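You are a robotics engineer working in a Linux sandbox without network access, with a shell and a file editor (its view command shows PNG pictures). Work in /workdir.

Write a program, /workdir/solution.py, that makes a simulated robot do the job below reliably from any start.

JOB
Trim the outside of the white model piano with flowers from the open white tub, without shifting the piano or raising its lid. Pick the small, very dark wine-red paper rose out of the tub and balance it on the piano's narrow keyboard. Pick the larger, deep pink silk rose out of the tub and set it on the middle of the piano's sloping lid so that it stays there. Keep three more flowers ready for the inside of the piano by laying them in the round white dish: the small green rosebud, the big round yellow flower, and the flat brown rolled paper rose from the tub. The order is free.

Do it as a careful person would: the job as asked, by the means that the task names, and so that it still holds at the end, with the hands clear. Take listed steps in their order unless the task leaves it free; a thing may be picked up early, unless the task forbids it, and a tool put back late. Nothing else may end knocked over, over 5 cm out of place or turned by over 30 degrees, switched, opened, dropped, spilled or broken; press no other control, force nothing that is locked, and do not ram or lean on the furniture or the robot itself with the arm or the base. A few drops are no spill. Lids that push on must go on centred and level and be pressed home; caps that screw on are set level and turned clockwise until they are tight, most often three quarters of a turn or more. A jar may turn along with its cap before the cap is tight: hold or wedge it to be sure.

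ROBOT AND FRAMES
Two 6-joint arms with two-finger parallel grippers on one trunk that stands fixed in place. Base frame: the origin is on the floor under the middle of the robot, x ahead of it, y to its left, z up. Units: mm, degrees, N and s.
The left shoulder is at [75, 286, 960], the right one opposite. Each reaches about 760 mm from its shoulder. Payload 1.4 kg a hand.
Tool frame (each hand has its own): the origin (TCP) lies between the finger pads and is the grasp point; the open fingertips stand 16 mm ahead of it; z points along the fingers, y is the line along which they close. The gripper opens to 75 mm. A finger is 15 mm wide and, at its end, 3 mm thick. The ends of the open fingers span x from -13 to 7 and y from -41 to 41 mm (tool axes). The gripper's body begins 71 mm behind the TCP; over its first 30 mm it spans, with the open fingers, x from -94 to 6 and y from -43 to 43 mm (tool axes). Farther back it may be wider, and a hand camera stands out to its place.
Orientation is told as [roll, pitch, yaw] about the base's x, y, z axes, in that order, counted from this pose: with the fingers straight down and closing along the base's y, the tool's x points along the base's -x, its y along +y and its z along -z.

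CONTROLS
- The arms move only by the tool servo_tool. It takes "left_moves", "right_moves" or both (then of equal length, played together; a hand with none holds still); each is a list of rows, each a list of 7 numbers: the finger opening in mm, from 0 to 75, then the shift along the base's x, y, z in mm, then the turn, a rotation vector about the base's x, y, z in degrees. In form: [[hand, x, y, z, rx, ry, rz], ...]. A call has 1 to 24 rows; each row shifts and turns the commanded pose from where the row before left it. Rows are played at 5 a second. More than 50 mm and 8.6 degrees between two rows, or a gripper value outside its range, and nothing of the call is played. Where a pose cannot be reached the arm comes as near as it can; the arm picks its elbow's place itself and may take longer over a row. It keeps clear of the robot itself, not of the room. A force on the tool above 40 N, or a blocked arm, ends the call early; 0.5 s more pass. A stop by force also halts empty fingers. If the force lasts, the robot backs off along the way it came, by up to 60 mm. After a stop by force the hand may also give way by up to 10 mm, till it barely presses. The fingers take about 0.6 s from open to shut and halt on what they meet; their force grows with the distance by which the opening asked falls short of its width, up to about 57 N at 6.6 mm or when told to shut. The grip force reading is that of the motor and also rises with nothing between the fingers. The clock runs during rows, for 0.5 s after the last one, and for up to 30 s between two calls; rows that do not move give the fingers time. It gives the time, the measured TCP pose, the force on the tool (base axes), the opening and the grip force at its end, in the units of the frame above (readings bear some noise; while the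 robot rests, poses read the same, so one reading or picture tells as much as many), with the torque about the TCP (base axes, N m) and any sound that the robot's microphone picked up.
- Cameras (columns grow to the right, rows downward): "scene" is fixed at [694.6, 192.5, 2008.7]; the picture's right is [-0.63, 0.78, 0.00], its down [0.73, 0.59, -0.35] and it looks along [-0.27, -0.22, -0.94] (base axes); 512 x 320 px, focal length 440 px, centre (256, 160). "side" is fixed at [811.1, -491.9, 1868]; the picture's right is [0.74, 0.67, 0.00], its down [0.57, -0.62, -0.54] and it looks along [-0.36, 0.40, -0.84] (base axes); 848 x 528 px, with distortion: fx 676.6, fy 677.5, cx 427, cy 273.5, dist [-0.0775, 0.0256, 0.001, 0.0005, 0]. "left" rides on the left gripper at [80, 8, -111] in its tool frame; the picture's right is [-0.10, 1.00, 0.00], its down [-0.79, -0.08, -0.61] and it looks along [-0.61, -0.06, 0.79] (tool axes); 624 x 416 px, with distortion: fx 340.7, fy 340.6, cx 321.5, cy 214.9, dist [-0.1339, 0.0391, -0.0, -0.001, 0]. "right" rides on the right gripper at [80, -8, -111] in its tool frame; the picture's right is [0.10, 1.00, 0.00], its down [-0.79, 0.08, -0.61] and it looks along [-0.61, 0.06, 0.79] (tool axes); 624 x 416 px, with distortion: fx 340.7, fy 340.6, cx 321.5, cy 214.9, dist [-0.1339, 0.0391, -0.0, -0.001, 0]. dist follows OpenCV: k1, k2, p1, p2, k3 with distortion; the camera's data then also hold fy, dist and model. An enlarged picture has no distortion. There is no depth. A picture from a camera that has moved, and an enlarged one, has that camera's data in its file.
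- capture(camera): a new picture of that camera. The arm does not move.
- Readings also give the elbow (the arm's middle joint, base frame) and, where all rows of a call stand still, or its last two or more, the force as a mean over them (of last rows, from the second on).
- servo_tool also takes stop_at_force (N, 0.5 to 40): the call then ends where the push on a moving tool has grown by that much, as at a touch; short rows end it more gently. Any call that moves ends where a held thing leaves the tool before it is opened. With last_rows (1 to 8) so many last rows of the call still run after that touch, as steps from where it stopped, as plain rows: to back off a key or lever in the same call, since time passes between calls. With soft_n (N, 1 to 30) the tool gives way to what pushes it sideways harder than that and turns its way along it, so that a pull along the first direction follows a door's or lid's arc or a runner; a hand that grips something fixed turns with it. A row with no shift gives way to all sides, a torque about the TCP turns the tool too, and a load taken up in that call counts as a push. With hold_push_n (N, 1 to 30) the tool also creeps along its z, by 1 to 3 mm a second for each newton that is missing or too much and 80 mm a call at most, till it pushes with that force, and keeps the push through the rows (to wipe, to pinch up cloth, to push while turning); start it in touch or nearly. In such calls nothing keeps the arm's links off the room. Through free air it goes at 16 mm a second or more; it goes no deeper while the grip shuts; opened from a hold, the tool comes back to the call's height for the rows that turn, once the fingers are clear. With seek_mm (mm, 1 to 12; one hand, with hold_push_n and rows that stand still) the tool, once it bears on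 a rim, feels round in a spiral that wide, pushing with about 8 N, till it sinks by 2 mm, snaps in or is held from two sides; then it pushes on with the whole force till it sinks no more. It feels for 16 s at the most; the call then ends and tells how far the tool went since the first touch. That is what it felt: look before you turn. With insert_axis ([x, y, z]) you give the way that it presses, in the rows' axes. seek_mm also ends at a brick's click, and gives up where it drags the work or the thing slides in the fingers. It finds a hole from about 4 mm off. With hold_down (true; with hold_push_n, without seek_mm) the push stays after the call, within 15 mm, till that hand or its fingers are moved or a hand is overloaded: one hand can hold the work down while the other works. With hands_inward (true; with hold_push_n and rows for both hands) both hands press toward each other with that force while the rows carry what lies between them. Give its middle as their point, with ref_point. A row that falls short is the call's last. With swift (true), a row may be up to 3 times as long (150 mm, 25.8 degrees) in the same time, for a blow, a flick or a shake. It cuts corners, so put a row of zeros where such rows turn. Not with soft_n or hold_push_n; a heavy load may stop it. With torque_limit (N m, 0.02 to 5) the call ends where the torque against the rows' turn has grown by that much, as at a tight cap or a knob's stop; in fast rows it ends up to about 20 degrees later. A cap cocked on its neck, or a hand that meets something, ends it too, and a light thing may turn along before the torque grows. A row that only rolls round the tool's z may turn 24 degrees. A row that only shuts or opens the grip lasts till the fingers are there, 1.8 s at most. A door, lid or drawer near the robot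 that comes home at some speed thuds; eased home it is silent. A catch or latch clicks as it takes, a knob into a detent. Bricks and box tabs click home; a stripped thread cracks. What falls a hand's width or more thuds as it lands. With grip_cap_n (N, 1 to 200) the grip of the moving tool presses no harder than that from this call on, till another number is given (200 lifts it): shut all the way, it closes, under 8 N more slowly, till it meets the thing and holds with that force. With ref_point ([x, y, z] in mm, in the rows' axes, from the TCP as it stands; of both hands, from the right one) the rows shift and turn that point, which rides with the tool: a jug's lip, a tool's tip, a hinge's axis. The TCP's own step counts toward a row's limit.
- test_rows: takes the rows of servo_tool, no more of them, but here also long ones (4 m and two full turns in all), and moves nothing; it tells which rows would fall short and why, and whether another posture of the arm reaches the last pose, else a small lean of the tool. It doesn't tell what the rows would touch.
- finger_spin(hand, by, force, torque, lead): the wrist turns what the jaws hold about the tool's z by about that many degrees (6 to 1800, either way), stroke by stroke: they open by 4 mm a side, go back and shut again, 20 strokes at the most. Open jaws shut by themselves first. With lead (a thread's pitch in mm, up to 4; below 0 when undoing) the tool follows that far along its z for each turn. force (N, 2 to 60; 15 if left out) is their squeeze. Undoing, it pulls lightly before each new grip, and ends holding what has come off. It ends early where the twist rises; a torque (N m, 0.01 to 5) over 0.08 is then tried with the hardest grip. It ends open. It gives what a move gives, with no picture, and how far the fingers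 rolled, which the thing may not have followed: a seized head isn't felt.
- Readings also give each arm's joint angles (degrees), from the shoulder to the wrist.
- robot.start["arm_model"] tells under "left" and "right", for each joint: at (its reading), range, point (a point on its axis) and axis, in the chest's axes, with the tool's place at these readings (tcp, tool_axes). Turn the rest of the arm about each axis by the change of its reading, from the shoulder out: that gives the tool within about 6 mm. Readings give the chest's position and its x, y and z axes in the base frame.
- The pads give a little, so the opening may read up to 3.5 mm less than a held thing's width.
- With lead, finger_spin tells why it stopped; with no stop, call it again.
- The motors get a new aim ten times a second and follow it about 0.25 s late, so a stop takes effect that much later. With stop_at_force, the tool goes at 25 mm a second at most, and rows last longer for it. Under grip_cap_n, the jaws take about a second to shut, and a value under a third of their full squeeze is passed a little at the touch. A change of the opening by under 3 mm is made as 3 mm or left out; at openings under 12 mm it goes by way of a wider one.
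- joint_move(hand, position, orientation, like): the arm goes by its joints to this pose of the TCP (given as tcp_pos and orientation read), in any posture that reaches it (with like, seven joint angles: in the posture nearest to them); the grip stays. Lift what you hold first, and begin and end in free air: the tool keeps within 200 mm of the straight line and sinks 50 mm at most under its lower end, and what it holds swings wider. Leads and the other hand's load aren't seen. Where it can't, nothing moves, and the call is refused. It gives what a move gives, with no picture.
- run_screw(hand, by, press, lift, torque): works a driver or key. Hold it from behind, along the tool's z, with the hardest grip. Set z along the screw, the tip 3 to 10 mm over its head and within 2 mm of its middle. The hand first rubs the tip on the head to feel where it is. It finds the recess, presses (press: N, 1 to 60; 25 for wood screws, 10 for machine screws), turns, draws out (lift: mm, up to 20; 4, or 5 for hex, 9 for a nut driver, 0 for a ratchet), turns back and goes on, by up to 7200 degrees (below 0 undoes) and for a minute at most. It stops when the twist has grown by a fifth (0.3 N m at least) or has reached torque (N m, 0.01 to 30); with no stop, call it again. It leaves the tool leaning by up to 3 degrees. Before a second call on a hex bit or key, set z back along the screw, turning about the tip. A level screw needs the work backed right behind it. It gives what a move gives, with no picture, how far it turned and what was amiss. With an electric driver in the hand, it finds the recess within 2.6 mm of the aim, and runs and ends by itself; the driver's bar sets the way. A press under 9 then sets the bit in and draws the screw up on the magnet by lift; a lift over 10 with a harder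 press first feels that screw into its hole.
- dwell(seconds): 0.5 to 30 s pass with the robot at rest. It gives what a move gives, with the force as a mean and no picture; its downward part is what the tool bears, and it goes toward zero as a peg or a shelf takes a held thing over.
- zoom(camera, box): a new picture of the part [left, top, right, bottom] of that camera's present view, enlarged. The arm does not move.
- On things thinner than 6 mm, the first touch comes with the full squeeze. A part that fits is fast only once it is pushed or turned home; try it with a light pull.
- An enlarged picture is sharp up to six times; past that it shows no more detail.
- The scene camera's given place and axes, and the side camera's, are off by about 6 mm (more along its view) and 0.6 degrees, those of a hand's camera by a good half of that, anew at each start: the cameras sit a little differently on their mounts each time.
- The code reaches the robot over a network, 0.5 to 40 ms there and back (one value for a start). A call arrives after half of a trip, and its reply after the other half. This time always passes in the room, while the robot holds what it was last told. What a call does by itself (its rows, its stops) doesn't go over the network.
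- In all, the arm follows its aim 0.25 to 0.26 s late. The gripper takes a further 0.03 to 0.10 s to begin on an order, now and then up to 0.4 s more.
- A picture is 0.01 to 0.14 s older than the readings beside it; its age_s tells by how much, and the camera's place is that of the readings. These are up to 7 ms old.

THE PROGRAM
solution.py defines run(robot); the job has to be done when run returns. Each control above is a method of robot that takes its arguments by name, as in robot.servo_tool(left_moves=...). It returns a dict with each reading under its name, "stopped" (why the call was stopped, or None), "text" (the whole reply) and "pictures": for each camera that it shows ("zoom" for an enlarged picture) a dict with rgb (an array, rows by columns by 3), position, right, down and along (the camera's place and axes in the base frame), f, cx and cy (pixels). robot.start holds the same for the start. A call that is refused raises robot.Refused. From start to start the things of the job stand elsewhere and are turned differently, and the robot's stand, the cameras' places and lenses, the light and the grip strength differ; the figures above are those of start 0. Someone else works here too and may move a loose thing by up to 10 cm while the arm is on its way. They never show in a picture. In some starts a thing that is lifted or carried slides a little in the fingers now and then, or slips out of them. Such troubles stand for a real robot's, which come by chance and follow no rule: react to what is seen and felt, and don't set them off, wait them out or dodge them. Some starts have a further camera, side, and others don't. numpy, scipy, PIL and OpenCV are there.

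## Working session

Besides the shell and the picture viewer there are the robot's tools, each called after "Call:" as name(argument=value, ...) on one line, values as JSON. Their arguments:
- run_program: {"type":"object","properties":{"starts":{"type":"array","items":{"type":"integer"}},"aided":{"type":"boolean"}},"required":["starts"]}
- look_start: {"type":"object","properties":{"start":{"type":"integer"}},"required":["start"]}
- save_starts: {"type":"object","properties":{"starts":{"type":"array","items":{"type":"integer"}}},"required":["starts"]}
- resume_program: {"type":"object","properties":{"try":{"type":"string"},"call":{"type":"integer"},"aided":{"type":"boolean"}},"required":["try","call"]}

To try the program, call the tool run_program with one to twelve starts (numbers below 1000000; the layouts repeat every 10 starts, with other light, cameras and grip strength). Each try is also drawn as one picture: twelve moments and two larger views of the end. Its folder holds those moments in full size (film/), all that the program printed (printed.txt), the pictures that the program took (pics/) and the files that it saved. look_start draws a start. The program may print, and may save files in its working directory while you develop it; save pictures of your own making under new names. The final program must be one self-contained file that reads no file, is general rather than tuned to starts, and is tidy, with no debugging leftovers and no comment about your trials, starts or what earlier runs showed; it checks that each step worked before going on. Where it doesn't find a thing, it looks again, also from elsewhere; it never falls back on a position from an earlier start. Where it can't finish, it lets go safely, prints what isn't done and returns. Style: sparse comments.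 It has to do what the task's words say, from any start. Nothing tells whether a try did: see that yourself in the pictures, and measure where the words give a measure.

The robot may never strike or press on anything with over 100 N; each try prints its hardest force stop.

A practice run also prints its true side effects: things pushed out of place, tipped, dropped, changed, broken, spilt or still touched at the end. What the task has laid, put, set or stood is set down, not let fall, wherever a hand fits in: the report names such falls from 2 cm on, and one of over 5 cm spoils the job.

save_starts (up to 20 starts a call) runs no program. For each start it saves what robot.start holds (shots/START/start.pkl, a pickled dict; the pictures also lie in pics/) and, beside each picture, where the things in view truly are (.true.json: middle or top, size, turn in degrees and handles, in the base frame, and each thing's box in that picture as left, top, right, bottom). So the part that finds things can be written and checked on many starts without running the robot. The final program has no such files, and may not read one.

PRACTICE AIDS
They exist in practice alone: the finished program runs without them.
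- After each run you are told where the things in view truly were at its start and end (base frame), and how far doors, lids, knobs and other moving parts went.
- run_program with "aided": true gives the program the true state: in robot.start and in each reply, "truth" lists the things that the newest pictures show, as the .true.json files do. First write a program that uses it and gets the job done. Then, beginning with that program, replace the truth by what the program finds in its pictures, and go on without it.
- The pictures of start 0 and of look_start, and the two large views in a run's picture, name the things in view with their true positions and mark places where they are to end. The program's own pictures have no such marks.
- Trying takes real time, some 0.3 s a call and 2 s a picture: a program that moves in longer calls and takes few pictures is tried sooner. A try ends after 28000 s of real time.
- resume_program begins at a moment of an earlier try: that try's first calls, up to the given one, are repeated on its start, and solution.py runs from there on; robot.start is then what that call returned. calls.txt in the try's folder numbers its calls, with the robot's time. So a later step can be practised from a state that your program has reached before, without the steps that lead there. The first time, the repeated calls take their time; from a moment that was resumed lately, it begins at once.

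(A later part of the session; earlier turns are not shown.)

Call:
run_program(starts=[120,121,122,123,124,125,126,127,128,129])

```text
start 120: the program ran to its end; ended at 408 s after 298 calls; force stops 0; side effects: none; picture: runs/119_start120/film.png
truly, at the start (base frame, mm): wine-red paper rose middle [584.0, -74.0, 775.0], turned -90.0 degrees; piano keyboard top [483.0, 47.0, 821.0], turned -60.0 degrees; pink silk rose middle [510.0, -100.0, 778.0], turned -90.0 degrees; piano lid top top [592.0, 135.0, 873.0], turned -60.0 degrees; green rosebud middle [377.0, 18.0, 773.0], turned -36.0 degrees; trinket dish middle [329.0, -153.0, 772.0], turned -173.0 degrees; yellow ranunculus middle [309.0, 85.0, 775.0], turned -179.0 degrees; rolled paper rose middle [584.0, -127.0, 771.0], turned -90.0 degrees; tall support block middle [520.0, 68.0, 853.0], turned -60.0 degrees; black tub lid middle [380.0, 260.0, 762.0], turned -90.0 degrees; flower tub middle [530.0, -100.0, 789.0], turned -90.0 degrees; piano lid middle [564.0, 113.0, 873.0], turned to 11.9 degrees (shut 12.0, open 96.0); model piano middle [570.0, 100.0, 808.0], turned -60.0 degrees; tall support block middle [625.0, 129.0, 853.0], turned -60.0 degrees
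truly, at the end (base frame, mm): wine-red paper rose middle [479.0, 46.0, 834.0], turned -59.0 degrees; piano keyboard top [483.0, 47.0, 821.0], turned -60.0 degrees; pink silk rose middle [583.0, 136.0, 887.0], turned -88.0 degrees; piano lid top top [592.0, 135.0, 873.0], turned -60.0 degrees; green rosebud middle [312.0, -144.0, 781.0], turned -110.0 degrees; trinket dish middle [330.0, -153.0, 772.0], turned -173.0 degrees; yellow ranunculus middle [347.0, -151.0, 783.0], turned 142.0 degrees; rolled paper rose middle [324.0, -176.0, 776.0], turned -1.0 degrees; wooden plaque middle [350.0, 600.0, 766.0], turned -90.0 degrees; black tub lid middle [380.0, 260.0, 762.0], turned -90.0 degrees; wooden craft stick middle [350.0, 700.0, 761.0], turned -90.0 degrees; sanding block middle [350.0, 800.0, 776.0], turned -90.0 degrees
truly, parts that move: piano lid turns from 12 (shut) to 96 (open) degrees: 11.9 at the start, 11.9 to 11.9 on the way, 11.9 at the end
the rolled paper rose was missed; looking again
the wine-red paper rose is no longer where it was; looking again
all five flowers are in place

start 121: the program ran to its end; ended at 345 s after 262 calls; force stops 0; side effects: none; picture: runs/119_start121/film.png
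truly, at the start (base frame, mm): wine-red paper rose middle [534.0, -74.0, 775.0], turned -90.0 degrees; piano keyboard top [433.0, 47.0, 821.0], turned -60.0 degrees; pink silk rose middle [460.0, -100.0, 778.0], turned -90.0 degrees; piano lid top top [542.0, 135.0, 873.0], turned -60.0 degrees; green rosebud middle [316.0, -2.0, 773.0], turned 45.0 degrees; trinket dish middle [280.0, -111.0, 772.0], turned -118.0 degrees; yellow ranunculus middle [304.0, 116.0, 775.0], turned 32.0 degrees; rolled paper rose middle [534.0, -127.0, 771.0], turned -90.0 degrees; piano lid middle [514.0, 113.0, 873.0], turned to 11.9 degrees (shut 12.0, open 96.0); black tub lid middle [330.0, 260.0, 762.0], turned -90.0 degrees; model piano middle [520.0, 100.0, 808.0], turned -60.0 degrees; tall support block middle [575.0, 129.0, 853.0], turned -60.0 degrees; flower tub middle [480.0, -100.0, 789.0], turned -90.0 degrees; glass mixing mat middle [563.0, 318.0, 762.0], turned -90.0 degrees
truly, at the end (base frame, mm): wine-red paper rose middle [429.0, 46.0, 834.0], turned -107.0 degrees; piano keyboard top [433.0, 47.0, 821.0], turned -60.0 degrees; pink silk rose middle [533.0, 133.0, 887.0], turned -63.0 degrees; piano lid top top [542.0, 135.0, 873.0], turned -60.0 degrees; green rosebud middle [259.0, -105.0, 781.0], turned -21.0 degrees; trinket dish middle [280.0, -111.0, 772.0], turned -119.0 degrees; yellow ranunculus middle [294.0, -100.0, 783.0], turned 11.0 degrees; rolled paper rose middle [278.0, -130.0, 776.0], turned -103.0 degrees; wooden plaque middle [300.0, 600.0, 766.0], turned -90.0 degrees; black tub lid middle [330.0, 260.0, 762.0], turned -90.0 degrees; wooden craft stick middle [300.0, 700.0, 761.0], turned -90.0 degrees; low spacer block middle [563.0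, 451.0, 768.0], turned -97.0 degrees; sanding block middle [300.0, 800.0, 776.0], turned -90.0 degrees; glass mixing mat middle [563.0, 318.0, 762.0], turned -90.0 degrees
truly, parts that move: piano lid turns from 12 (shut) to 96 (open) degrees: 11.9 at the start, 11.9 to 11.9 on the way, 11.9 at the end
all five flowers are in place

start 122: the program ran to its end; ended at 334 s after 255 calls; force stops 0; side effects: none; picture: runs/119_start122/film.png
truly, at the start (base frame, mm): wine-red paper rose middle [584.0, -74.0, 775.0], turned -90.0 degrees; piano keyboard top [483.0, 47.0, 821.0], turned -60.0 degrees; pink silk rose middle [510.0, -100.0, 778.0], turned -90.0 degrees; piano lid top top [592.0, 135.0, 873.0], turned -60.0 degrees; green rosebud middle [385.0, -13.0, 773.0], turned 98.0 degrees; trinket dish middle [334.0, -121.0, 772.0], turned -123.0 degrees; yellow ranunculus middle [355.0, 51.0, 775.0], turned 101.0 degrees; rolled paper rose middle [584.0, -127.0, 771.0], turned -90.0 degrees; tall support block middle [520.0, 68.0, 853.0], turned -60.0 degrees; black tub lid middle [380.0, 260.0, 762.0], turned -90.0 degrees; flower tub middle [530.0, -100.0, 789.0], turned -90.0 degrees; piano lid middle [564.0, 113.0, 873.0], turned to 11.9 degrees (shut 12.0, open 96.0); model piano middle [570.0, 100.0, 808.0], turned -60.0 degrees; tall support block middle [625.0, 129.0, 853.0], turned -60.0 degrees
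truly, at the end (base frame, mm): wine-red paper rose middle [480.0, 46.0, 834.0], turned -114.0 degrees; piano keyboard top [483.0, 47.0, 821.0], turned -60.0 degrees; pink silk rose middle [584.0, 133.0, 887.0], turned -95.0 degrees; piano lid top top [591.0, 135.0, 873.0], turned -60.0 degrees; green rosebud middle [312.0, -116.0, 781.0], turned 34.0 degrees; trinket dish middle [333.0, -122.0, 772.0], turned -121.0 degrees; yellow ranunculus middle [346.0, -113.0, 783.0], turned 35.0 degrees; rolled paper rose middle [329.0, -144.0, 776.0], turned 24.0 degrees; wooden plaque middle [350.0, 600.0, 766.0], turned -90.0 degrees; black tub lid middle [380.0, 260.0, 762.0], turned -90.0 degrees; wooden craft stick middle [350.0, 700.0, 761.0], turned -90.0 degrees; sanding block middle [350.0, 800.0, 776.0], turned -90.0 degrees; low spacer block middle [613.0, 451.0, 768.0], turned -97.0 degrees
truly, parts that move: piano lid turns from 12 (shut) to 96 (open) degrees: 11.9 at the start, 11.9 to 11.9 on the way, 11.9 at the end
all five flowers are in place

start 123: the program ran to its end; ended at 431 s after 323 calls; force stops 0; side effects: none; picture: runs/119_start123/film.png
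truly, at the start (base frame, mm): wine-red paper rose middle [584.0, -74.0, 775.0], turned -90.0 degrees; piano keyboard top [483.0, 47.0, 821.0], turned -60.0 degrees; pink silk rose middle [510.0, -100.0, 778.0], turned -90.0 degrees; piano lid top top [592.0, 135.0, 873.0], turned -60.0 degrees; green rosebud middle [382.0, 13.0, 773.0], turned 127.0 degrees; trinket dish middle [359.0, -128.0, 772.0], turned 2.0 degrees; yellow ranunculus middle [354.0, 131.0, 775.0], turned 149.0 degrees; rolled paper rose middle [584.0, -127.0, 771.0], turned -90.0 degrees; flower tub middle [530.0, -100.0, 789.0], turned -90.0 degrees; tall support block middle [520.0, 68.0, 853.0], turned -60.0 degrees; black tub lid middle [380.0, 260.0, 762.0], turned -90.0 degrees; piano lid middle [564.0, 113.0, 873.0], turned to 11.9 degrees (shut 12.0, open 96.0); model piano middle [570.0, 100.0, 808.0], turned -60.0 degrees; tall support block middle [625.0, 129.0, 853.0], turned -60.0 degrees
truly, at the end (base frame, mm): wine-red paper rose middle [480.0, 47.0, 833.0], turned -117.0 degrees; piano keyboard top [483.0, 47.0, 821.0], turned -60.0 degrees; pink silk rose middle [588.0, 143.0, 886.0], turned -107.0 degrees; piano lid top top [592.0, 135.0, 873.0], turned -60.0 degrees; green rosebud middle [336.0, -120.0, 781.0], turned 61.0 degrees; trinket dish middle [357.0, -129.0, 772.0], turned 3.0 degrees; yellow ranunculus middle [371.0, -126.0, 783.0], turned 68.0 degrees; rolled paper rose middle [353.0, -153.0, 776.0], turned -17.0 degrees; wooden plaque middle [350.0, 600.0, 766.0], turned -90.0 degrees; black tub lid middle [380.0, 260.0, 762.0], turned -90.0 degrees; wooden craft stick middle [350.0, 700.0, 761.0], turned -90.0 degrees; sanding block middle [350.0, 800.0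, 776.0], turned -90.0 degrees; low spacer block middle [613.0, 451.0, 768.0], turned -97.0 degrees
truly, parts that move: piano lid turns from 12 (shut) to 96 (open) degrees: 11.9 at the start, 11.9 to 11.9 on the way, 11.9 at the end
the left arm was stopped in row 8 (left hand): the held thing left the tool; the commanded pose is now the measured one; looking again
the right arm was stopped in row 7 (right hand): the held thing left the tool; the commanded pose is now the measured one; looking again
all five flowers are in place

start 124: the program ran to its end; ended at 346 s after 246 calls; force stops 0; side effects: spare flower broken; picture: runs/119_start124/film.png
truly, at the start (base frame, mm): wine-red paper rose middle [584.0, -74.0, 775.0], turned -90.0 degrees; piano keyboard top [483.0, 47.0, 821.0], turned -60.0 degrees; pink silk rose middle [510.0, -100.0, 778.0], turned -90.0 degrees; piano lid top top [592.0, 135.0, 873.0], turned -60.0 degrees; green rosebud middle [384.0, 1.0, 773.0], turned -168.0 degrees; trinket dish middle [359.0, -110.0, 772.0], turned 179.0 degrees; yellow ranunculus middle [387.0, 122.0, 775.0], turned 103.0 degrees; rolled paper rose middle [584.0, -127.0, 771.0], turned -90.0 degrees; tall support block middle [520.0, 68.0, 853.0], turned -60.0 degrees; black tub lid middle [380.0, 260.0, 762.0], turned -90.0 degrees; piano lid middle [564.0, 113.0, 873.0], turned to 11.9 degrees (shut 12.0, open 96.0); model piano middle [570.0, 100.0, 808.0], turned -60.0 degrees; flower tub middle [530.0, -100.0, 789.0], turned -90.0 degrees; tall support block middle [625.0, 129.0, 853.0], turned -60.0 degrees; glass mixing mat middle [613.0, 318.0, 762.0], turned -90.0 degrees
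truly, at the end (base frame, mm): wine-red paper rose middle [479.0, 45.0, 834.0], turned -115.0 degrees; piano keyboard top [482.0, 46.0, 821.0], turned -60.0 degrees; pink silk rose middle [584.0, 136.0, 887.0], turned -73.0 degrees; piano lid top top [591.0, 135.0, 873.0], turned -60.0 degrees; green rosebud middle [338.0, -103.0, 781.0], turned 133.0 degrees; trinket dish middle [360.0, -109.0, 772.0], turned 176.0 degrees; yellow ranunculus middle [375.0, -101.0, 783.0], turned 130.0 degrees; rolled paper rose middle [357.0, -130.0, 776.0], turned -5.0 degrees; wooden plaque middle [350.0, 600.0, 766.0], turned -90.0 degrees; black tub lid middle [380.0, 260.0, 762.0], turned -90.0 degrees; wooden craft stick middle [350.0, 700.0, 761.0], turned -90.0 degrees; sanding block middle [350.0, 800.0, 776.0], turned -90.0 degrees; low spacer block middle [613.0, 451.0, 768.0], turned -97.0 degrees
truly, parts that move: piano lid turns from 12 (shut) to 96 (open) degrees: 11.9 at the start, 11.9 to 11.9 on the way, 11.9 at the end
all five flowers are in place

start 125: the program ran to its end; ended at 380 s after 288 calls; force stops 0; side effects: none; picture: runs/119_start125/film.png
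truly, at the start (base frame, mm): wine-red paper rose middle [584.0, -24.0, 775.0], turned -90.0 degrees; piano keyboard top [483.0, 97.0, 821.0], turned -60.0 degrees; pink silk rose middle [510.0, -50.0, 778.0], turned -90.0 degrees; piano lid top top [592.0, 185.0, 873.0], turned -60.0 degrees; green rosebud middle [383.0, 61.0, 773.0], turned 60.0 degrees; trinket dish middle [324.0, -99.0, 772.0], turned -73.0 degrees; yellow ranunculus middle [299.0, 61.0, 775.0], turned -12.0 degrees; rolled paper rose middle [584.0, -77.0, 771.0], turned -90.0 degrees; tall support block middle [520.0, 118.0, 853.0], turned -60.0 degrees; black tub lid middle [380.0, 310.0, 762.0], turned -90.0 degrees; piano lid middle [564.0, 163.0, 873.0], turned to 11.9 degrees (shut 12.0, open 96.0); model piano middle [570.0, 150.0, 808.0], turned -60.0 degrees; flower tub middle [530.0, -50.0, 789.0], turned -90.0 degrees; tall support block middle [625.0, 179.0, 853.0], turned -60.0 degrees
truly, at the end (base frame, mm): wine-red paper rose middle [480.0, 94.0, 835.0], turned -148.0 degrees; piano keyboard top [483.0, 97.0, 821.0], turned -60.0 degrees; pink silk rose middle [584.0, 184.0, 887.0], turned -63.0 degrees; piano lid top top [592.0, 185.0, 873.0], turned -60.0 degrees; green rosebud middle [301.0, -92.0, 781.0], turned -7.0 degrees; trinket dish middle [324.0, -99.0, 772.0], turned -72.0 degrees; yellow ranunculus middle [338.0, -90.0, 783.0], turned -40.0 degrees; rolled paper rose middle [317.0, -122.0, 776.0], turned -7.0 degrees; black tub lid middle [380.0, 310.0, 762.0], turned -90.0 degrees; wooden plaque middle [350.0, 650.0, 766.0], turned -90.0 degrees; wooden craft stick middle [350.0, 750.0, 761.0], turned -90.0 degrees
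truly, parts that move: piano lid turns from 12 (shut) to 96 (open) degrees: 11.9 at the start, 11.9 to 11.9 on the way, 11.9 at the end
the right arm was stopped in row 7 (right hand): the held thing left the tool; the commanded pose is now the measured one; looking again
all five flowers are in place

start 126: the program ran to its end; ended at 340 s after 251 calls; force stops 0; side effects: none; picture: runs/119_start126/film.png
truly, at the start (base frame, mm): wine-red paper rose middle [584.0, -74.0, 775.0], turned -90.0 degrees; piano keyboard top [483.0, 47.0, 821.0], turned -60.0 degrees; pink silk rose middle [510.0, -100.0, 778.0], turned -90.0 degrees; piano lid top top [592.0, 135.0, 873.0], turned -60.0 degrees; green rosebud middle [364.0, 4.0, 773.0], turned -172.0 degrees; trinket dish middle [317.0, -99.0, 772.0], turned 79.0 degrees; yellow ranunculus middle [325.0, 89.0, 775.0], turned -108.0 degrees; rolled paper rose middle [584.0, -127.0, 771.0], turned -90.0 degrees; tall support block middle [520.0, 68.0, 853.0], turned -60.0 degrees; black tub lid middle [380.0, 260.0, 762.0], turned -90.0 degrees; piano lid middle [564.0, 113.0, 873.0], turned to 11.9 degrees (shut 12.0, open 96.0); model piano middle [570.0, 100.0, 808.0], turned -60.0 degrees; flower tub middle [530.0, -100.0, 789.0], turned -90.0 degrees; tall support block middle [625.0, 129.0, 853.0], turned -60.0 degrees; glass mixing mat middle [613.0, 318.0, 762.0], turned -90.0 degrees
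truly, at the end (base frame, mm): wine-red paper rose middle [481.0, 46.0, 833.0], turned -116.0 degrees; piano keyboard top [483.0, 46.0, 821.0], turned -60.0 degrees; pink silk rose middle [583.0, 134.0, 887.0], turned -94.0 degrees; piano lid top top [592.0, 135.0, 873.0], turned -60.0 degrees; green rosebud middle [297.0, -93.0, 781.0], turned 125.0 degrees; trinket dish middle [317.0, -99.0, 772.0], turned 79.0 degrees; yellow ranunculus middle [334.0, -90.0, 783.0], turned -135.0 degrees; rolled paper rose middle [313.0, -121.0, 776.0], turned 0.0 degrees; wooden plaque middle [350.0, 600.0, 766.0], turned -90.0 degrees; black tub lid middle [380.0, 260.0, 762.0], turned -90.0 degrees; wooden craft stick middle [350.0, 700.0, 761.0], turned -90.0 degrees; sanding block middle [350.0, 800.0, 776.0], turned -90.0 degrees; low spacer block middle [613.0, 451.0, 768.0], turned -97.0 degrees
truly, parts that move: piano lid turns from 12 (shut) to 96 (open) degrees: 11.9 at the start, 11.9 to 11.9 on the way, 11.9 at the end
all five flowers are in place

start 127: the program ran to its end; ended at 392 s after 290 calls; force stops 0; side effects: spare flower was dropped, not set down; wine-red paper rose was let fall 5 cm into its place; picture: runs/119_start127/film.png
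truly, at the start (base frame, mm): wine-red paper rose middle [584.0, -24.0, 775.0], turned -90.0 degrees; piano keyboard top [483.0, 97.0, 821.0], turned -60.0 degrees; pink silk rose middle [510.0, -50.0, 778.0], turned -90.0 degrees; piano lid top top [592.0, 185.0, 873.0], turned -60.0 degrees; green rosebud middle [394.0, 92.0, 773.0], turned -12.0 degrees; trinket dish middle [337.0, -88.0, 772.0], turned 72.0 degrees; yellow ranunculus middle [334.0, 27.0, 775.0], turned -157.0 degrees; rolled paper rose middle [584.0, -77.0, 771.0], turned -90.0 degrees; tall support block middle [520.0, 118.0, 853.0], turned -60.0 degrees; black tub lid middle [380.0, 310.0, 762.0], turned -90.0 degrees; piano lid middle [564.0, 163.0, 873.0], turned to 11.9 degrees (shut 12.0, open 96.0); model piano middle [570.0, 150.0, 808.0], turned -60.0 degrees; flower tub middle [530.0, -50.0, 789.0], turned -90.0 degrees; tall support block middle [625.0, 179.0, 853.0], turned -60.0 degrees; glass mixing mat middle [613.0, 368.0, 762.0], turned -90.0 degrees
truly, at the end (base frame, mm): wine-red paper rose middle [481.0, 96.0, 831.0], turned -9.0 degrees; piano keyboard top [483.0, 97.0, 821.0], turned -60.0 degrees; pink silk rose middle [584.0, 186.0, 887.0], turned -95.0 degrees; piano lid top top [591.0, 185.0, 873.0], turned -60.0 degrees; green rosebud middle [314.0, -83.0, 781.0], turned -85.0 degrees; trinket dish middle [335.0, -89.0, 772.0], turned 73.0 degrees; yellow ranunculus middle [351.0, -81.0, 783.0], turned 180.0 degrees; rolled paper rose middle [332.0, -111.0, 776.0], turned 2.0 degrees; black tub lid middle [380.0, 310.0, 762.0], turned -90.0 degrees; wooden plaque middle [350.0, 650.0, 766.0], turned -90.0 degrees; wooden craft stick middle [350.0, 750.0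, 761.0], turned -90.0 degrees
truly, parts that move: piano lid turns from 12 (shut) to 96 (open) degrees: 11.9 at the start, 11.9 to 11.9 on the way, 11.9 at the end
the right arm was stopped in row 16 (right hand): the held thing left the tool; the commanded pose is now the measured one; looking again
all five flowers are in place

start 128: the program ran to its end; ended at 370 s after 296 calls; force stops 0; side effects: none; picture: runs/119_start128/film.png
truly, at the start (base frame, mm): wine-red paper rose middle [584.0, -74.0, 775.0], turned -90.0 degrees; piano keyboard top [483.0, 47.0, 821.0], turned -60.0 degrees; pink silk rose middle [510.0, -100.0, 778.0], turned -90.0 degrees; piano lid top top [592.0, 135.0, 873.0], turned -60.0 degrees; green rosebud middle [375.0, -30.0, 773.0], turned -69.0 degrees; trinket dish middle [354.0, -141.0, 772.0], turned 93.0 degrees; yellow ranunculus middle [336.0, 127.0, 775.0], turned 81.0 degrees; rolled paper rose middle [584.0, -127.0, 771.0], turned -90.0 degrees; tall support block middle [520.0, 68.0, 853.0], turned -60.0 degrees; black tub lid middle [380.0, 260.0, 762.0], turned -90.0 degrees; piano lid middle [564.0, 113.0, 873.0], turned to 11.9 degrees (shut 12.0, open 96.0); flower tub middle [530.0, -100.0, 789.0], turned -90.0 degrees; model piano middle [570.0, 100.0, 808.0], turned -60.0 degrees; tall support block middle [625.0, 129.0, 853.0], turned -60.0 degrees
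truly, at the end (base frame, mm): wine-red paper rose middle [480.0, 46.0, 834.0], turned -110.0 degrees; piano keyboard top [483.0, 47.0, 821.0], turned -60.0 degrees; pink silk rose middle [585.0, 135.0, 887.0], turned -46.0 degrees; piano lid top top [592.0, 135.0, 873.0], turned -60.0 degrees; green rosebud middle [333.0, -136.0, 781.0], turned -136.0 degrees; trinket dish middle [354.0, -142.0, 772.0], turned 93.0 degrees; yellow ranunculus middle [369.0, -136.0, 783.0], turned 41.0 degrees; rolled paper rose middle [344.0, -165.0, 776.0], turned -9.0 degrees; wooden plaque middle [350.0, 600.0, 766.0], turned -90.0 degrees; black tub lid middle [380.0, 260.0, 762.0], turned -90.0 degrees; wooden craft stick middle [350.0, 700.0, 761.0], turned -90.0 degrees; sanding block middle [350.0, 800.0, 776.0], turned -90.0 degrees; low spacer block middle [613.0, 451.0, 768.0], turned -97.0 degrees
truly, parts that move: piano lid turns from 12 (shut) to 96 (open) degrees: 11.9 at the start, 11.9 to 11.9 on the way, 11.9 at the end
the pink silk rose is no longer where it was; looking again
all five flowers are in place

start 129: the program ran to its end; ended at 334 s after 260 calls; force stops 0; side effects: none; picture: runs/119_start129/film.png
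truly, at the start (base frame, mm): wine-red paper rose middle [584.0, -124.0, 775.0], turned -90.0 degrees; piano keyboard top [483.0, -3.0, 821.0], turned -60.0 degrees; pink silk rose middle [510.0, -150.0, 778.0], turned -90.0 degrees; piano lid top top [592.0, 85.0, 873.0], turned -60.0 degrees; green rosebud middle [392.0, -55.0, 773.0], turned -53.0 degrees; trinket dish middle [319.0, -156.0, 772.0], turned -170.0 degrees; yellow ranunculus middle [306.0, 37.0, 775.0], turned 39.0 degrees; rolled paper rose middle [584.0, -177.0, 771.0], turned -90.0 degrees; tall support block middle [520.0, 18.0, 853.0], turned -60.0 degrees; black tub lid middle [380.0, 210.0, 762.0], turned -90.0 degrees; flower tub middle [530.0, -150.0, 789.0], turned -90.0 degrees; piano lid middle [564.0, 63.0, 873.0], turned to 11.9 degrees (shut 12.0, open 96.0); model piano middle [570.0, 50.0, 808.0], turned -60.0 degrees; tall support block middle [625.0, 79.0, 853.0], turned -60.0 degrees
truly, at the end (base frame, mm): wine-red paper rose middle [475.0, 7.0, 834.0], turned -121.0 degrees; piano keyboard top [483.0, -3.0, 821.0], turned -60.0 degrees; pink silk rose middle [584.0, 83.0, 887.0], turned -94.0 degrees; piano lid top top [592.0, 85.0, 873.0], turned -60.0 degrees; green rosebud middle [301.0, -147.0, 781.0], turned -117.0 degrees; trinket dish middle [319.0, -156.0, 772.0], turned -170.0 degrees; yellow ranunculus middle [334.0, -150.0, 783.0], turned 3.0 degrees; rolled paper rose middle [311.0, -177.0, 776.0], turned -22.0 degrees; wooden plaque middle [350.0, 550.0, 766.0], turned -90.0 degrees; wooden craft stick middle [350.0, 650.0, 761.0], turned -90.0 degrees; black tub lid middle [380.0, 210.0, 762.0], turned -90.0 degrees; sanding block middle [350.0, 750.0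, 776.0], turned -90.0 degrees; low spacer block middle [613.0, 401.0, 768.0], turned -97.0 degrees
truly, parts that move: piano lid turns from 12 (shut) to 96 (open) degrees: 11.9 at the start, 11.9 to 11.9 on the way, 11.9 at the end
all five flowers are in place
```

```bash
cd /workdir && wc -l src/*.py && cat src/70_job.py
```

```text
  192 src/10_base.py
   42 src/20_chain.py
  171 src/30_calib.py
  144 src/40_arm.py
  163 src/50_bench.py
  140 src/55_sight.py
  188 src/60_plan.py
  404 src/70_job.py
 1444 total
def sharp_scene(robot, detail):
    """The scene camera's picture of the work area, pieced together from enlargements."""
    whole = View.of(robot.capture(camera="scene")["pictures"]["scene"])
    spots = Grid.over(*WORK_AREA, 20.0).spots(TABLE_GUESS + 40)
    gain = min(6.0, 1 / (detail * whole.scale(spots.mean(0))))
    image = cv2.resize(whole.rgb, None, fx=gain, fy=gain).astype(np.float32)
    view = View(image, whole.f * gain, (whole.centre + 0.5) * gain - 0.5, whole.pose)
    pixels, size = whole.project(spots[whole.sees(spots)]), np.ceil(whole.size / gain)
    for step in np.unique((pixels - pixels.min(0)) // (size - 4), axis=0):
        corner = np.clip(np.floor(pixels.min(0)) + step * (size - 4) - 2, 0, whole.size - size)
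        tile = zoom(robot, "scene", [*corner, *(corner + size)])
        ratio = view.f / tile.f
        warp = np.c_[ratio * np.eye(2), view.centre - ratio * tile.centre]
        inner = cv2.warpAffine(np.pad(np.ones(tile.size[::-1] - 6, np.float32), 3), warp, view.size) > 0.99
        part = cv2.warpAffine(tile.rgb, warp, view.size, flags=cv2.INTER_CUBIC)[inner]
        image[inner] = part * (image[inner].mean(0) / part.mean(0))
    return view


def at(point, *angles):
    return Pose(np.array(point, float), attitude(*angles))


class Survey:
    """Finds out where the cameras, the arms and the things on the table are."""
    PARK = {"right": at([200, -450, 1000], -30), "left": at([230, 450, 1000], 30)}
    LOOKOUTS = {
        "right": [at([350, -50, 960], 0), at([440, -60, 950], 25, 10, 10), at([360, 30, 940], 40, 10, -10),
                  at([480, -80, 950], -10, 25), at([400, 20, 935], 30, 30), at([370, -80, 930], -15, 15)],
        "left": [at([380, 200, 960], 0), at([470, 130, 960], -30, 10, 10), at([350, 60, 940], -40, 0, -10),
                 at([500, 200, 970], 10, 20), at([420, 60, 940], -10, 25), at([400, 160, 930], 15, 15)]}
    OVERLOOKS = {"right": [at([380, -110, 875], 20, -15), at([290, -130, 890], 10, -20), at([360, 0, 900], 35, 10)],
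                 "left": [at([290, 110, 890], -30, -20), at([380, 190, 900], -10, -10), at([400, 50, 910], -40, 5)]}
    MIDDLE, RANGE = np.array([400.0, 30.0]), 330

    def __init__(self, robot):
        self.robot, self.calibration = robot, Calibration(TABLE_GUESS)
        self.arms = {hand: Arm(robot, hand, self.calibration) for hand in HANDS}
        self.arms["left"].other, self.arms["right"].other = self.arms["right"], self.arms["left"]
        self.bench = Bench(TABLE_GUESS)
        self.planner = Planner(self.bench)
        self.scene = self.raw_scene = self.table_map = None
        self.lost = set()

    def calibrate(self):
        for hand, arm in self.arms.items():
            arm.go(self.PARK[hand])
        self.raw_scene = sharp_scene(self.robot, 0.62)
        self.table_map = TableMap(self.raw_scene, TABLE_GUESS)
        for hand, arm in self.arms.items():
            sights = []
            for pose in self.LOOKOUTS[hand]:
                if arm.reaches(pose):
                    arm.go(*[at([300, pose.p[1] * 2, 990], 0)] * (not sights), pose)
                    sights.append((arm.picture(), arm.q, arm.read))
            arm.go(at([300, arm.pose.p[1] * 2, 990], 0), self.PARK[hand])
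            arm.mount = arm.mount.shifted(mount_error([view for view, _, _ in sights]))
            if sum(self.register(arm, replace(view, pose=arm.mount), q, read, 40) for view, q, read in sights) < 3:
                raise Trouble(f"the {hand} camera could not be located")
            trace("mount", arm.mount.p)
        self.calibration.fix_room()
        self.bench.table = self.calibration.table
        self.scene = self.calibration.scene(self.raw_scene)
        self.table_map = TableMap(self.scene, self.bench.table)

    def register(self, arm, view, q, read, search):
        tool = read.moved(self.calibration.error(arm.hand, arm.chain, q, read))
        pixels = self.table_map.match(replace(view, pose=tool @ view.pose), search)
        if pixels is None:
            return False
        return self.calibration.update(arm.hand, arm.chain, q, read, view, self.raw_scene, *pixels)

    def look(self, arm):
        """A hand picture in the base frame; the table in it refines the arm's pose."""
        view = arm.picture()
        self.register(arm, view, arm.q, arm.read, 10)
        return replace(view, pose=arm.pose @ view.pose)

    def travel(self, arm, goal):
        corners = self.planner.route(arm, arm.pose, goal, arm.opening, insist=True)
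        arm.go(*corners or [arm.pose.shifted(-70 * arm.pose.R[:, 2])], goal)

    def park(self):
        for hand, arm in self.arms.items():
            if norm(arm.pose.p - self.PARK[hand].p) > 30:
                self.travel(arm, self.PARK[hand])

    def views(self):
        """The scene camera's picture, then those of the hands from several places."""
        yield self.scene
        for hand, arm in self.arms.items():
            for pose in self.OVERLOOKS[hand]:
                if arm.reaches(pose):
                    self.travel(arm, pose)
                    yield self.look(arm)
            self.park()

    def find_thing(self, view, thing):
        fits = [fit_outline(view, thing, self.bench.places[thing])] if thing in self.bench.places else []
        if not fits or fits[0][1] < 0.65:
            fits = [fit_outline(view, thing, guess) for guess in search_outline(view, thing, self.bench.table)]
        pose, fit = max(fits, key=lambda found: found[1])
        if fit >= 0.65:
            self.bench.places[thing] = pose
        return fit >= 0.65

    def flower_near(self, view, kind, near, reach):
        for radius in (reach, 8):
            blob = find_blob(view, kind, near, radius, self.bench.flowers.values())
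            if blob is None:
                return None
            near = self.bench.resting(view, view.project(blob.mean(0)), kind.height / 2)
        sizes, axes = np.linalg.eigh(np.cov(blob[:, :2].T))
        radii = kind.radius * np.clip(np.sqrt(sizes / np.sqrt(sizes.prod())), 0.9, 1.12)
        return Flower(kind, near, axes * radii ** 2 @ axes.T) if norm(near[:2] - self.MIDDLE) < self.RANGE else None

    def find_again(self, last):
        """A flower at about the place where it was last seen or put."""
        view = self.scene
        if not self.bench.shows(view.pose.p, last) and find_blob(view, last.kind, last.middle, 8) is not None:
            return last
        return self.flower_near(view, last.kind, last.middle, 14)

    def search(self, view, kind):
        places = [(self.bench.places[TUB].p + UP * 15, 100)] * (kind in (PINK, WINE, ROLLED))
        if view is self.scene:
            places.append((lifted(self.MIDDLE, self.bench.table + 15), self.RANGE))
        else:
            spots = Grid.over([270, -230], [680, 330], 100.0).spots(self.bench.table + 15)
            places += [(spot, 72) for spot in spots[view.sees(spots)]]
        return next(filter(None, (self.flower_near(view, kind, near, reach) for near, reach in places)), None)

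    def keep(self, flower):
        if flower:
            self.bench.flowers[flower.kind] = flower
        return flower is not None

    def find_all(self):
        last, self.bench.flowers, things = self.bench.flowers, {}, [PIANO, TUB, DISH]
        for view in self.views():
            things = [thing for thing in things if not self.find_thing(view, thing)]
            if not things:
                break
        else:
            raise Trouble(f"the {things[0].name} was not found")
        kinds = [kind for kind in KINDS if kind not in last or not self.keep(self.find_again(last[kind]))]
        for view in self.views():
            kinds = [kind for kind in kinds if not self.keep(self.search(view, kind))]
            if self.lost.issuperset(kinds):
                break
            trace("searching", [kind.name for kind in kinds])
        self.lost = set(kinds)
        self.park()

    def refresh(self):
        self.park()
        self.scene = self.calibration.scene(sharp_scene(self.robot, 0.9))
        self.find_all()

    def bare_spots(self):
        """Free spots of the table between the arms, the roomiest first."""
        grid = Grid.over([230, -160], [540, 260], 2.0)
        image, valid = self.scene.top_view(grid, self.bench.table, blur(self.scene.rgb, 1.5))
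        level, spots = brightness(image, 1), lifted(grid.points(), self.bench.table)
        bare = valid & (norm(chroma(image, valid)) < 0.1) & (np.abs(level - np.median(level)) < 0.45)
        bare &= self.bench.ground(spots) == self.bench.table
        room = distance_transform_edt(np.pad(bare, 1))[1:-1, 1:-1] * grid.cell
        while room.max() > 32:
            spot = spots[np.unravel_index(room.argmax(), room.shape)]
            room[norm(spots - spot) < 50] = 0
            yield spot


class Transfer:
    """Carries out a plan, looking and feeling on the way."""

    def __init__(self, survey, plan, slack):
        self.survey, self.bench, self.plan, self.slack = survey, survey.bench, plan, slack
        self.arm, self.kind = plan.arm, plan.flower.kind
        self.middle = self.picture = None
        self.aloft = False

    def check_place(self, view, thing):
        """Makes sure that a thing has not been moved, by the part of its outline that the hand does not hide."""
        arm, pose = self.arm, self.bench.places[thing]
        edge = arm.pose.local(pose(thing.outline)) - arm.mount.p
        x, y, _ = (arm.mount.p + edge * (16 - arm.mount.p[2]) / edge[:, 2:]).T
        hidden = (x < -75) | (x < 25) & (np.abs(y) < arm.opening / 2 + 14 - 0.9 * np.minimum(x, 0))
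        shown = view.sees(pose(thing.outline), 10) & ~hidden & (edge[:, 2] > 0)
        if shown.mean() > 0.15:
            _, fit = fit_outline(view, thing, pose, shown)
            trace("  check", thing.name, round(shown.mean(), 2), round(fit, 2))
            if fit < thing.LEAST_FIT:
                raise Trouble(f"the {thing.name} is no longer where it was")

    def check_flower(self):
        """Makes sure that the flower has not been moved, where the hand's camera can see it."""
        flower, view = self.plan.flower, self.survey.look(self.arm)
        if not (view.sees(flower.middle, 20) and self.bench.shows(view.pose.p, flower)):
            return
        blob = find_blob(view, self.kind, flower.middle, 8)
        trace("  sighted", None if blob is None else view.pose.R.T @ (blob.mean(0) - flower.middle))
        if blob is None or norm(blob.mean(0) - flower.middle) > self.slack:
            raise Trouble(f"the {self.kind.name} is no longer where it was")

    def grip(self):
        """A grip that stays loose is taken anew; tightening it on the flower could crush it."""
        arm, grasp, force = self.arm, self.plan.grasp, self.kind.squeeze
        for tries_left in (4, 3, 2, 1, 0):
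            arm.settle(grasp.pose, 1.5, 3)
            firm = arm.shut(force)
            if not arm.holding:
                raise Trouble(f"the {self.kind.name} was missed")
            if firm or not tries_left:
                return
            arm.release(grasp.opening)
            force *= 1.1

    def pick(self):
        arm, flower, grasp = self.arm, self.plan.flower, self.plan.grasp
        arm.set_opening(grasp.opening)
        arm.go(*self.plan.approach)
        self.check_flower()
        try:
            just_above = 16 - grasp.middle[2] + self.kind.height / 2 + 3
            for height, within in ((grasp.rise, 3), (just_above, 2.5), (8, 3), (0, 1.5)):
                pose = grasp.pose.shifted(UP * height)
                arm.go(pose, stride=8)
                arm.settle(pose, within, 5)
                self.check_flower()
                trace("pick", height, "off", arm.pose.p - pose.p)
            self.grip()
        except Trouble:
            arm.set_opening(grasp.opening)
            arm.go(grasp.hover, stride=8)
            raise
        del self.bench.flowers[self.kind]
        self.middle, self.aloft = arm.pose.local(flower.middle) * [1, 0, 1], True
        trace("@", self.kind.name, arm.pose(self.middle), "held", self.middle, arm.opening)

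    def inspect(self):
        """Takes a picture, and notes how far the flower is seen or felt to have slid down in the fingers."""
        arm = self.arm
        if not arm.holding:
            raise Trouble(f"the {self.kind.name} slipped out of the fingers")
        view = self.survey.look(arm)
        before, self.picture = self.picture, replace(view, pose=arm.mount)
        if before:
            shift, sure = shift_between(before, self.picture, self.middle, 0.42 * (arm.opening + 4))
            across, down = facing(before, self.middle).R[:, :2], -arm.pose.R[2]
            fall = across @ across.T @ down
            seen = shift @ fall / (fall @ fall) * (sure > 0.45)
            felt = np.sqrt(arm.width ** 2 - arm.opening ** 2) / 2 if arm.width - arm.opening > 1.4 else 0
            trace("@", self.kind.name, arm.pose(self.middle), "sure", round(sure, 2), "seen", round(seen, 1), "felt", round(felt, 1), "N", arm.squeeze, arm.opening)
            if max(seen, felt) > 1.5:
                self.middle, arm.width = self.middle + down * max(seen, felt), arm.opening
        return view

    def set_down(self, setting):
        """Lowers the flower in ever shorter steps and lets go just clear of its place, so that it is never pressed."""
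        arm, site = self.arm, setting.site
        spot, on_keys = setting.pose(setting.middle), site.thing is PIANO and self.kind == WINE
        heights = (17, 10.5, 6, 3.3, 1.5) if on_keys else (14, 7, 2.5)
        for height in heights:
            view = self.inspect()
            if on_keys and height > 10:
                piano, fit = fit_keys(view, self.bench.places[PIANO])
                trace("keys", self.bench.places[PIANO].local(piano.p), round(fit, 2))
                if fit < 0.4:
                    raise Trouble("the keyboard is not where it was")
                spot = setting.pose(setting.middle) + piano.p - self.bench.places[PIANO].p
            elif site.thing and height > 10:
                self.check_place(view, site.thing)
            middle = spot + UP * height + site.away * 0.45 * (height - heights[-1])
            pose = Pose(middle - setting.pose.R @ self.middle, setting.pose.R)
            arm.go(pose, stride=4)
            arm.settle(pose, 0.3 * height + (1.6 if on_keys else 2.2), 3)
            self.aloft = not arm.holding and self.aloft
            trace("place", height, "off", arm.pose.p - pose.p)
        self.bench.flowers[self.kind] = Flower(self.kind, spot, np.eye(2) * self.kind.radius ** 2)
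        arm.release(setting.opening)
        arm.go(pose.shifted(UP * 8 + site.away * 4), setting.hover.shifted(site.away * 5), stride=6)

    def give_up(self):
        """Returns a flower that is still held to where it came from, or else lowers it where it is."""
        arm, grasp, planner = self.arm, self.plan.grasp, self.survey.planner
        with suppress(Trouble):
            if arm.holding:
                corners = planner.route(arm, arm.pose, grasp.hover, arm.opening, self.kind, self.middle, insist=True)
                arm.go(*corners or self.plan.carry[::-1], grasp.hover)
                self.set_down(grasp)
        with suppress(Trouble):
            if arm.holding:
                spot = arm.pose(self.middle)
                ground = self.bench.ground(spot + CIRCLE * self.kind.radius).max()
                arm.go(arm.pose.shifted(UP * (ground + self.kind.height / 2 + 4 - spot[2])), stride=5)
        if arm.asked == 0:
            arm.release(grasp.opening)

    def run(self):
        self.pick()
        try:
            self.inspect()
            self.arm.go(self.plan.carry[0], stride=15)
            self.inspect()
            self.arm.go(*self.plan.carry[1:], self.plan.setting.hover)
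            self.set_down(self.plan.setting)
        except Exception:
            self.give_up()
            raise
        finally:
            if self.aloft:
                self.bench.upset.add(self.kind)


class Job:
    ORDER, TRIES = (PINK, ROLLED, GREEN, YELLOW, WINE), 9
    DISH_SLOTS = {YELLOW: (14, 0, 0), GREEN: (-15, 17.5, 0), ROLLED: (-15, -17.5, 0)}

    def __init__(self, robot):
        self.survey = Survey(robot)
        self.arms, self.bench, self.planner = self.survey.arms, self.survey.bench, self.survey.planner

    def is_done(self, kind):
        if kind not in self.bench.flowers:
            return False
        x, y, z = self.bench.places[PIANO if kind in (PINK, WINE) else DISH].local(self.bench.flowers[kind].middle)
        if kind == WINE:
            return abs(x) < 65 and -24 < y < 0 and z > Piano.KEYS
        if kind == PINK:
            return abs(x + 22) < 28 and abs(y - 124) < 26
        return np.hypot(x, y) < Dish.RADIUS - 0.9 * kind.radius

    def sites(self, kind):
        piano = self.bench.places[PIANO]
        if kind == WINE:
            return [Site(Pose(piano([x, -16, Piano.KEYS]), np.eye(3)), abs(x) / 30, PIANO, -piano.R[:, 1])
                    for x in (0, -15, -30)]
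        if kind == PINK:
            spot = np.array([-21.0, 120.0])
            return [Site(self.bench.footing(piano(lifted(spot, PIANO.lid_height(spot)))), 0, PIANO)]
        dish, sites = self.bench.places[DISH].p, []
        x, y, _ = dish - self.arms["right"].chain.points[0]
        slot = dish + turn([0, 0, np.degrees(np.arctan2(y, x))]) @ self.DISH_SLOTS[kind]
        base = 0.75 * kind.radius * CIRCLE
        others = [flower for other, flower in self.bench.flowers.items() if other != kind]
        for spot in Grid.over(dish[:2] - 30, dish[:2] + 31, 3.0).spots(dish[2] + Dish.FLOOR):
            gap = min([flower.distance(spot) - kind.radius for flower in others], default=99)
            rise = self.bench.ground(spot + base).max() - spot[2]
            if norm(spot - dish) < 30:
                cost = 0.3 * norm(spot - slot) + rise + 2 * np.exp(-gap / 2)
                sites.append(Site(Pose(spot + UP * rise, np.eye(3)), cost, DISH))
        return cheapest_first(sites)[:2]

    def direct_plan(self, flower, sites):
        hands = HANDS[::-1] if flower.kind == PINK else HANDS
        return next(filter(None, (self.planner.transfer(self.arms[hand], flower, sites) for hand in hands)), None)

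    def plan(self, kind):
        """A transfer to the flower's place, or else to a free spot from which that can be done."""
        flower, sites = self.bench.flowers[kind], self.sites(kind)
        plan = self.direct_plan(flower, sites)
        for spot in islice(self.survey.bare_spots(), 0 if plan else 4):
            if self.direct_plan(replace(flower, middle=spot + UP * kind.height / 2), sites):
                plan = self.direct_plan(flower, [Site(Pose(spot, np.eye(3)))])
            if plan:
                break
        if plan is None:
            raise Trouble(f"the {kind.name} cannot be reached")
        trace("PLAN", kind.name, plan.arm.hand, plan.grasp.lean, plan.grasp.opening, "bite", 16 - plan.grasp.middle[2], round(plan.grasp.cost, 1), round(plan.setting.cost, 1), plan.setting.site.foot.p)
        return plan

    def run(self):
        self.survey.calibrate()
        self.survey.find_all()
        tries = dict.fromkeys(self.ORDER, 0)
        while True:
            due = [kind for kind in self.ORDER
                   if kind in self.bench.flowers and not self.is_done(kind) and tries[kind] < self.TRIES]
            if not due:
                return
            kind = min(due, key=lambda kind: tries[kind] // 3)
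            tries[kind] += 1
            try:
                Transfer(self.survey, self.plan(kind), 5 + min(tries[kind], 6)).run()
            except Trouble as trouble:
                print(f"{trouble}; looking again")
            self.survey.refresh()


def trace(*words):
    print(*words)


def run(robot):
    job = Job(robot)
    try:
        job.run()
    except Exception as trouble:
        print(f"stopped: {trouble}")
        with suppress(Trouble, robot.Refused):
            job.survey.park()
    undone = [kind.name for kind in Job.ORDER if not job.is_done(kind)]
    print(f"not in place: {', '.join(undone)}" if undone else "all five flowers are in place")
```

```bash
cd /workdir && cat src/10_base.py; ls src; cat build.sh stub.py final.py
```

```text
"""Trims the model piano with two roses and lays three more flowers in the dish.

The hand cameras are located by matching the table's grain against a top view from the scene
camera, which corrects the arms' readings. Units are mm and degrees, in the base frame.
"""
from contextlib import suppress
from dataclasses import dataclass, field, replace
from functools import lru_cache
from itertools import islice, product

import cv2
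import numpy as np
from scipy.ndimage import distance_transform_edt, map_coordinates
from scipy.optimize import least_squares
from scipy.spatial.transform import Rotation

UP = np.array([0.0, 0.0, 1.0])
CIRCLE = np.array([[np.cos(a), np.sin(a), 0] for a in np.radians(range(0, 360, 30))])
FINGERS_DOWN = np.diag([-1.0, 1.0, -1.0])
HANDS = ("right", "left")
FULL_OPENING = 75
HOVER = 35.0
TABLE_GUESS = 760.0
WORK_AREA = np.array([[150.0, -350.0], [830.0, 430.0]])


class Trouble(Exception):
    """A step did not work."""


def norm(v):
    return np.linalg.norm(v, axis=-1)


def turn(vector):
    return Rotation.from_rotvec(vector, degrees=True).as_matrix()


def turn_vector(matrix):
    return Rotation.from_matrix(matrix).as_rotvec(degrees=True)


def attitude(yaw, tilt=0.0, roll=0.0):
    """Tool axes with the fingertips swung forward by tilt, heading along yaw."""
    return turn([0, 0, yaw]) @ turn([0, -tilt, 0]) @ turn([roll, 0, 0]) @ FINGERS_DOWN


def lifted(xy, z):
    xy = np.asarray(xy, float)[..., :2]
    return np.concatenate([xy, np.broadcast_to(z, xy.shape[:-1])[..., None]], -1)


def blur(image, sigma):
    return cv2.GaussianBlur(image, (0, 0), sigma)


@dataclass
class Pose:
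    p: np.ndarray
    R: np.ndarray

    def __call__(self, points):
        return np.asarray(points, float) @ self.R.T + self.p

    def __matmul__(self, other):
        return Pose(self(other.p), self.R @ other.R)

    def local(self, points):
        return (np.asarray(points, float) - self.p) @ self.R

    def inverse(self):
        return Pose(-self.p @ self.R, self.R.T)

    def shifted(self, shift):
        return Pose(self.p + shift, self.R)

    def moved(self, step):
        return Pose(self.p + step[:3], turn(step[3:]) @ self.R)

    def step_to(self, other):
        return np.r_[other.p - self.p, turn_vector(other.R @ self.R.T)]


@dataclass
class View:
    """A picture without distortion, with the pose of its camera."""
    rgb: np.ndarray
    f: float
    centre: np.ndarray
    pose: Pose

    @staticmethod
    def of(picture):
        axes = Rotation.from_matrix(np.array([picture[k] for k in ("right", "down", "along")]).T)
        return View(picture["rgb"], picture["f"], np.array([picture["cx"], picture["cy"]]) - 0.5,
                    Pose(np.array(picture["position"], float), axes.as_matrix()))

    @property
    def size(self):
        return np.array(self.rgb.shape[1::-1])

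    def project(self, points):
        q = self.pose.local(points)
        return self.f * q[..., :2] / np.maximum(q[..., 2:], 1.0) + self.centre

    def sees(self, points, margin=0):
        uv = self.project(points)
        return ((uv >= margin) & (uv <= self.size - 1 - margin)).all(-1)

    def rays(self, uv):
        return lifted((np.asarray(uv) - self.centre) / self.f, 1.0) @ self.pose.R.T

    def hit(self, uv, z):
        rays = self.rays(uv)
        return self.pose.p + rays * ((z - self.pose.p[2]) / np.minimum(rays[..., 2:], -1e-3))

    def scale(self, point):
        """Pixels per mm at a point."""
        return self.f / self.pose.local(point)[..., 2]

    def top_view(self, grid, z, image=None):
        """The picture laid on the level z, and where that is valid."""
        image = self.rgb if image is None else image
        lens = np.array([[self.f, 0, self.centre[0]], [0, self.f, self.centre[1]], [0, 0, 1]])
        plane = np.c_[[0, grid.cell, 0], [grid.cell, 0, 0], lifted(grid.origin, z) - self.pose.p]
        warp = lens @ self.pose.R.T @ plane
        how = dict(dsize=grid.shape[::-1], flags=cv2.INTER_LINEAR | cv2.WARP_INVERSE_MAP)
        valid = cv2.warpPerspective(np.full(image.shape[:2], 255, np.uint8), warp, **how) == 255
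        rows, cols = np.ogrid[:grid.shape[0], :grid.shape[1]]
        valid &= warp[2, 0] * cols + warp[2, 1] * rows + warp[2, 2] > 0
        return cv2.warpPerspective(image, warp, **how), valid


@dataclass
class Grid:
    """A raster on a level: rows run along x, columns along y."""
    origin: np.ndarray
    shape: tuple
    cell: float

    @staticmethod
    def over(low, high, cell):
        low = np.asarray(low, float)
        return Grid(low, tuple(int(n) for n in np.ceil((high - low) / cell)), cell)

    def index(self, points):
        return (np.asarray(points)[..., :2] - self.origin) / self.cell

    def point(self, index):
        return self.origin + np.asarray(index) * self.cell

    def points(self):
        return self.point(np.moveaxis(np.indices(self.shape), 0, -1))

    def spots(self, z):
        return lifted(self.points().reshape(-1, 2), z)

    def fill(self, outline):
        mask = np.zeros(self.shape, np.uint8)
        cv2.fillPoly(mask, [np.int32(self.index(outline)[:, ::-1] * 16)], 1, shift=4)
        return mask


def sample(image, uv):
    return map_coordinates(image, [uv[..., 1], uv[..., 0]], order=1, mode="nearest")


def spread(corners, spacing):
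    """Evenly spaced points along a polyline."""
    corners = np.asarray(corners, float)
    run = np.r_[0, np.cumsum(norm(np.diff(corners, axis=0)))]
    return np.stack([np.interp(np.arange(0, run[-1], spacing), run, c) for c in corners.T], -1)


def contrast(image, uv, offset):
    """How much brighter the picture is on one side of a chain of pixels than on the other."""
    along = np.gradient(uv, axis=-2)
    across = along[..., ::-1] * [1, -1] * offset / norm(along)[..., None]
    return sample(image, uv + across) - sample(image, uv - across)


def best_of(score, middle, reach, step):
    """Maximises a score, which takes rows of parameters, on a grid and then on finer ones."""
    middle, reach, step = (np.array(v, float) for v in (middle, reach, step))
    for _ in range(6):
        axes = [np.arange(-n, n + 1) * s for n, s in zip(np.round(reach / step), step)]
        tries = middle + np.stack(np.meshgrid(*axes), -1).reshape(-1, len(axes))
        scores = np.concatenate([score(part) for part in np.array_split(tries, len(tries) // 500 + 1)])
        middle, reach, step = tries[scores.argmax()], np.minimum(reach, step), step / 2
    return middle, scores.max()


10_base.py
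20_chain.py
30_calib.py
40_arm.py
50_bench.py
55_sight.py
60_plan.py
70_job.py
cd /workdir; cat src/*.py > main.py
import sys; sys.path.insert(0,'/workdir')
from harness import run
import re,ast
s=open('main.py').read()
s=s.replace('''def trace(*words):
    print(*words)


''','')
s='\n'.join(l for l in s.split('\n') if not l.strip().startswith('trace('))
s=s.rstrip('\n')+'\n'
assert 'trace' not in s
ast.parse(s)
open('solution.py','w').write(s)
print(len(s.split('\n')),'lines; longest',max(map(len,s.split('\n'))))
```

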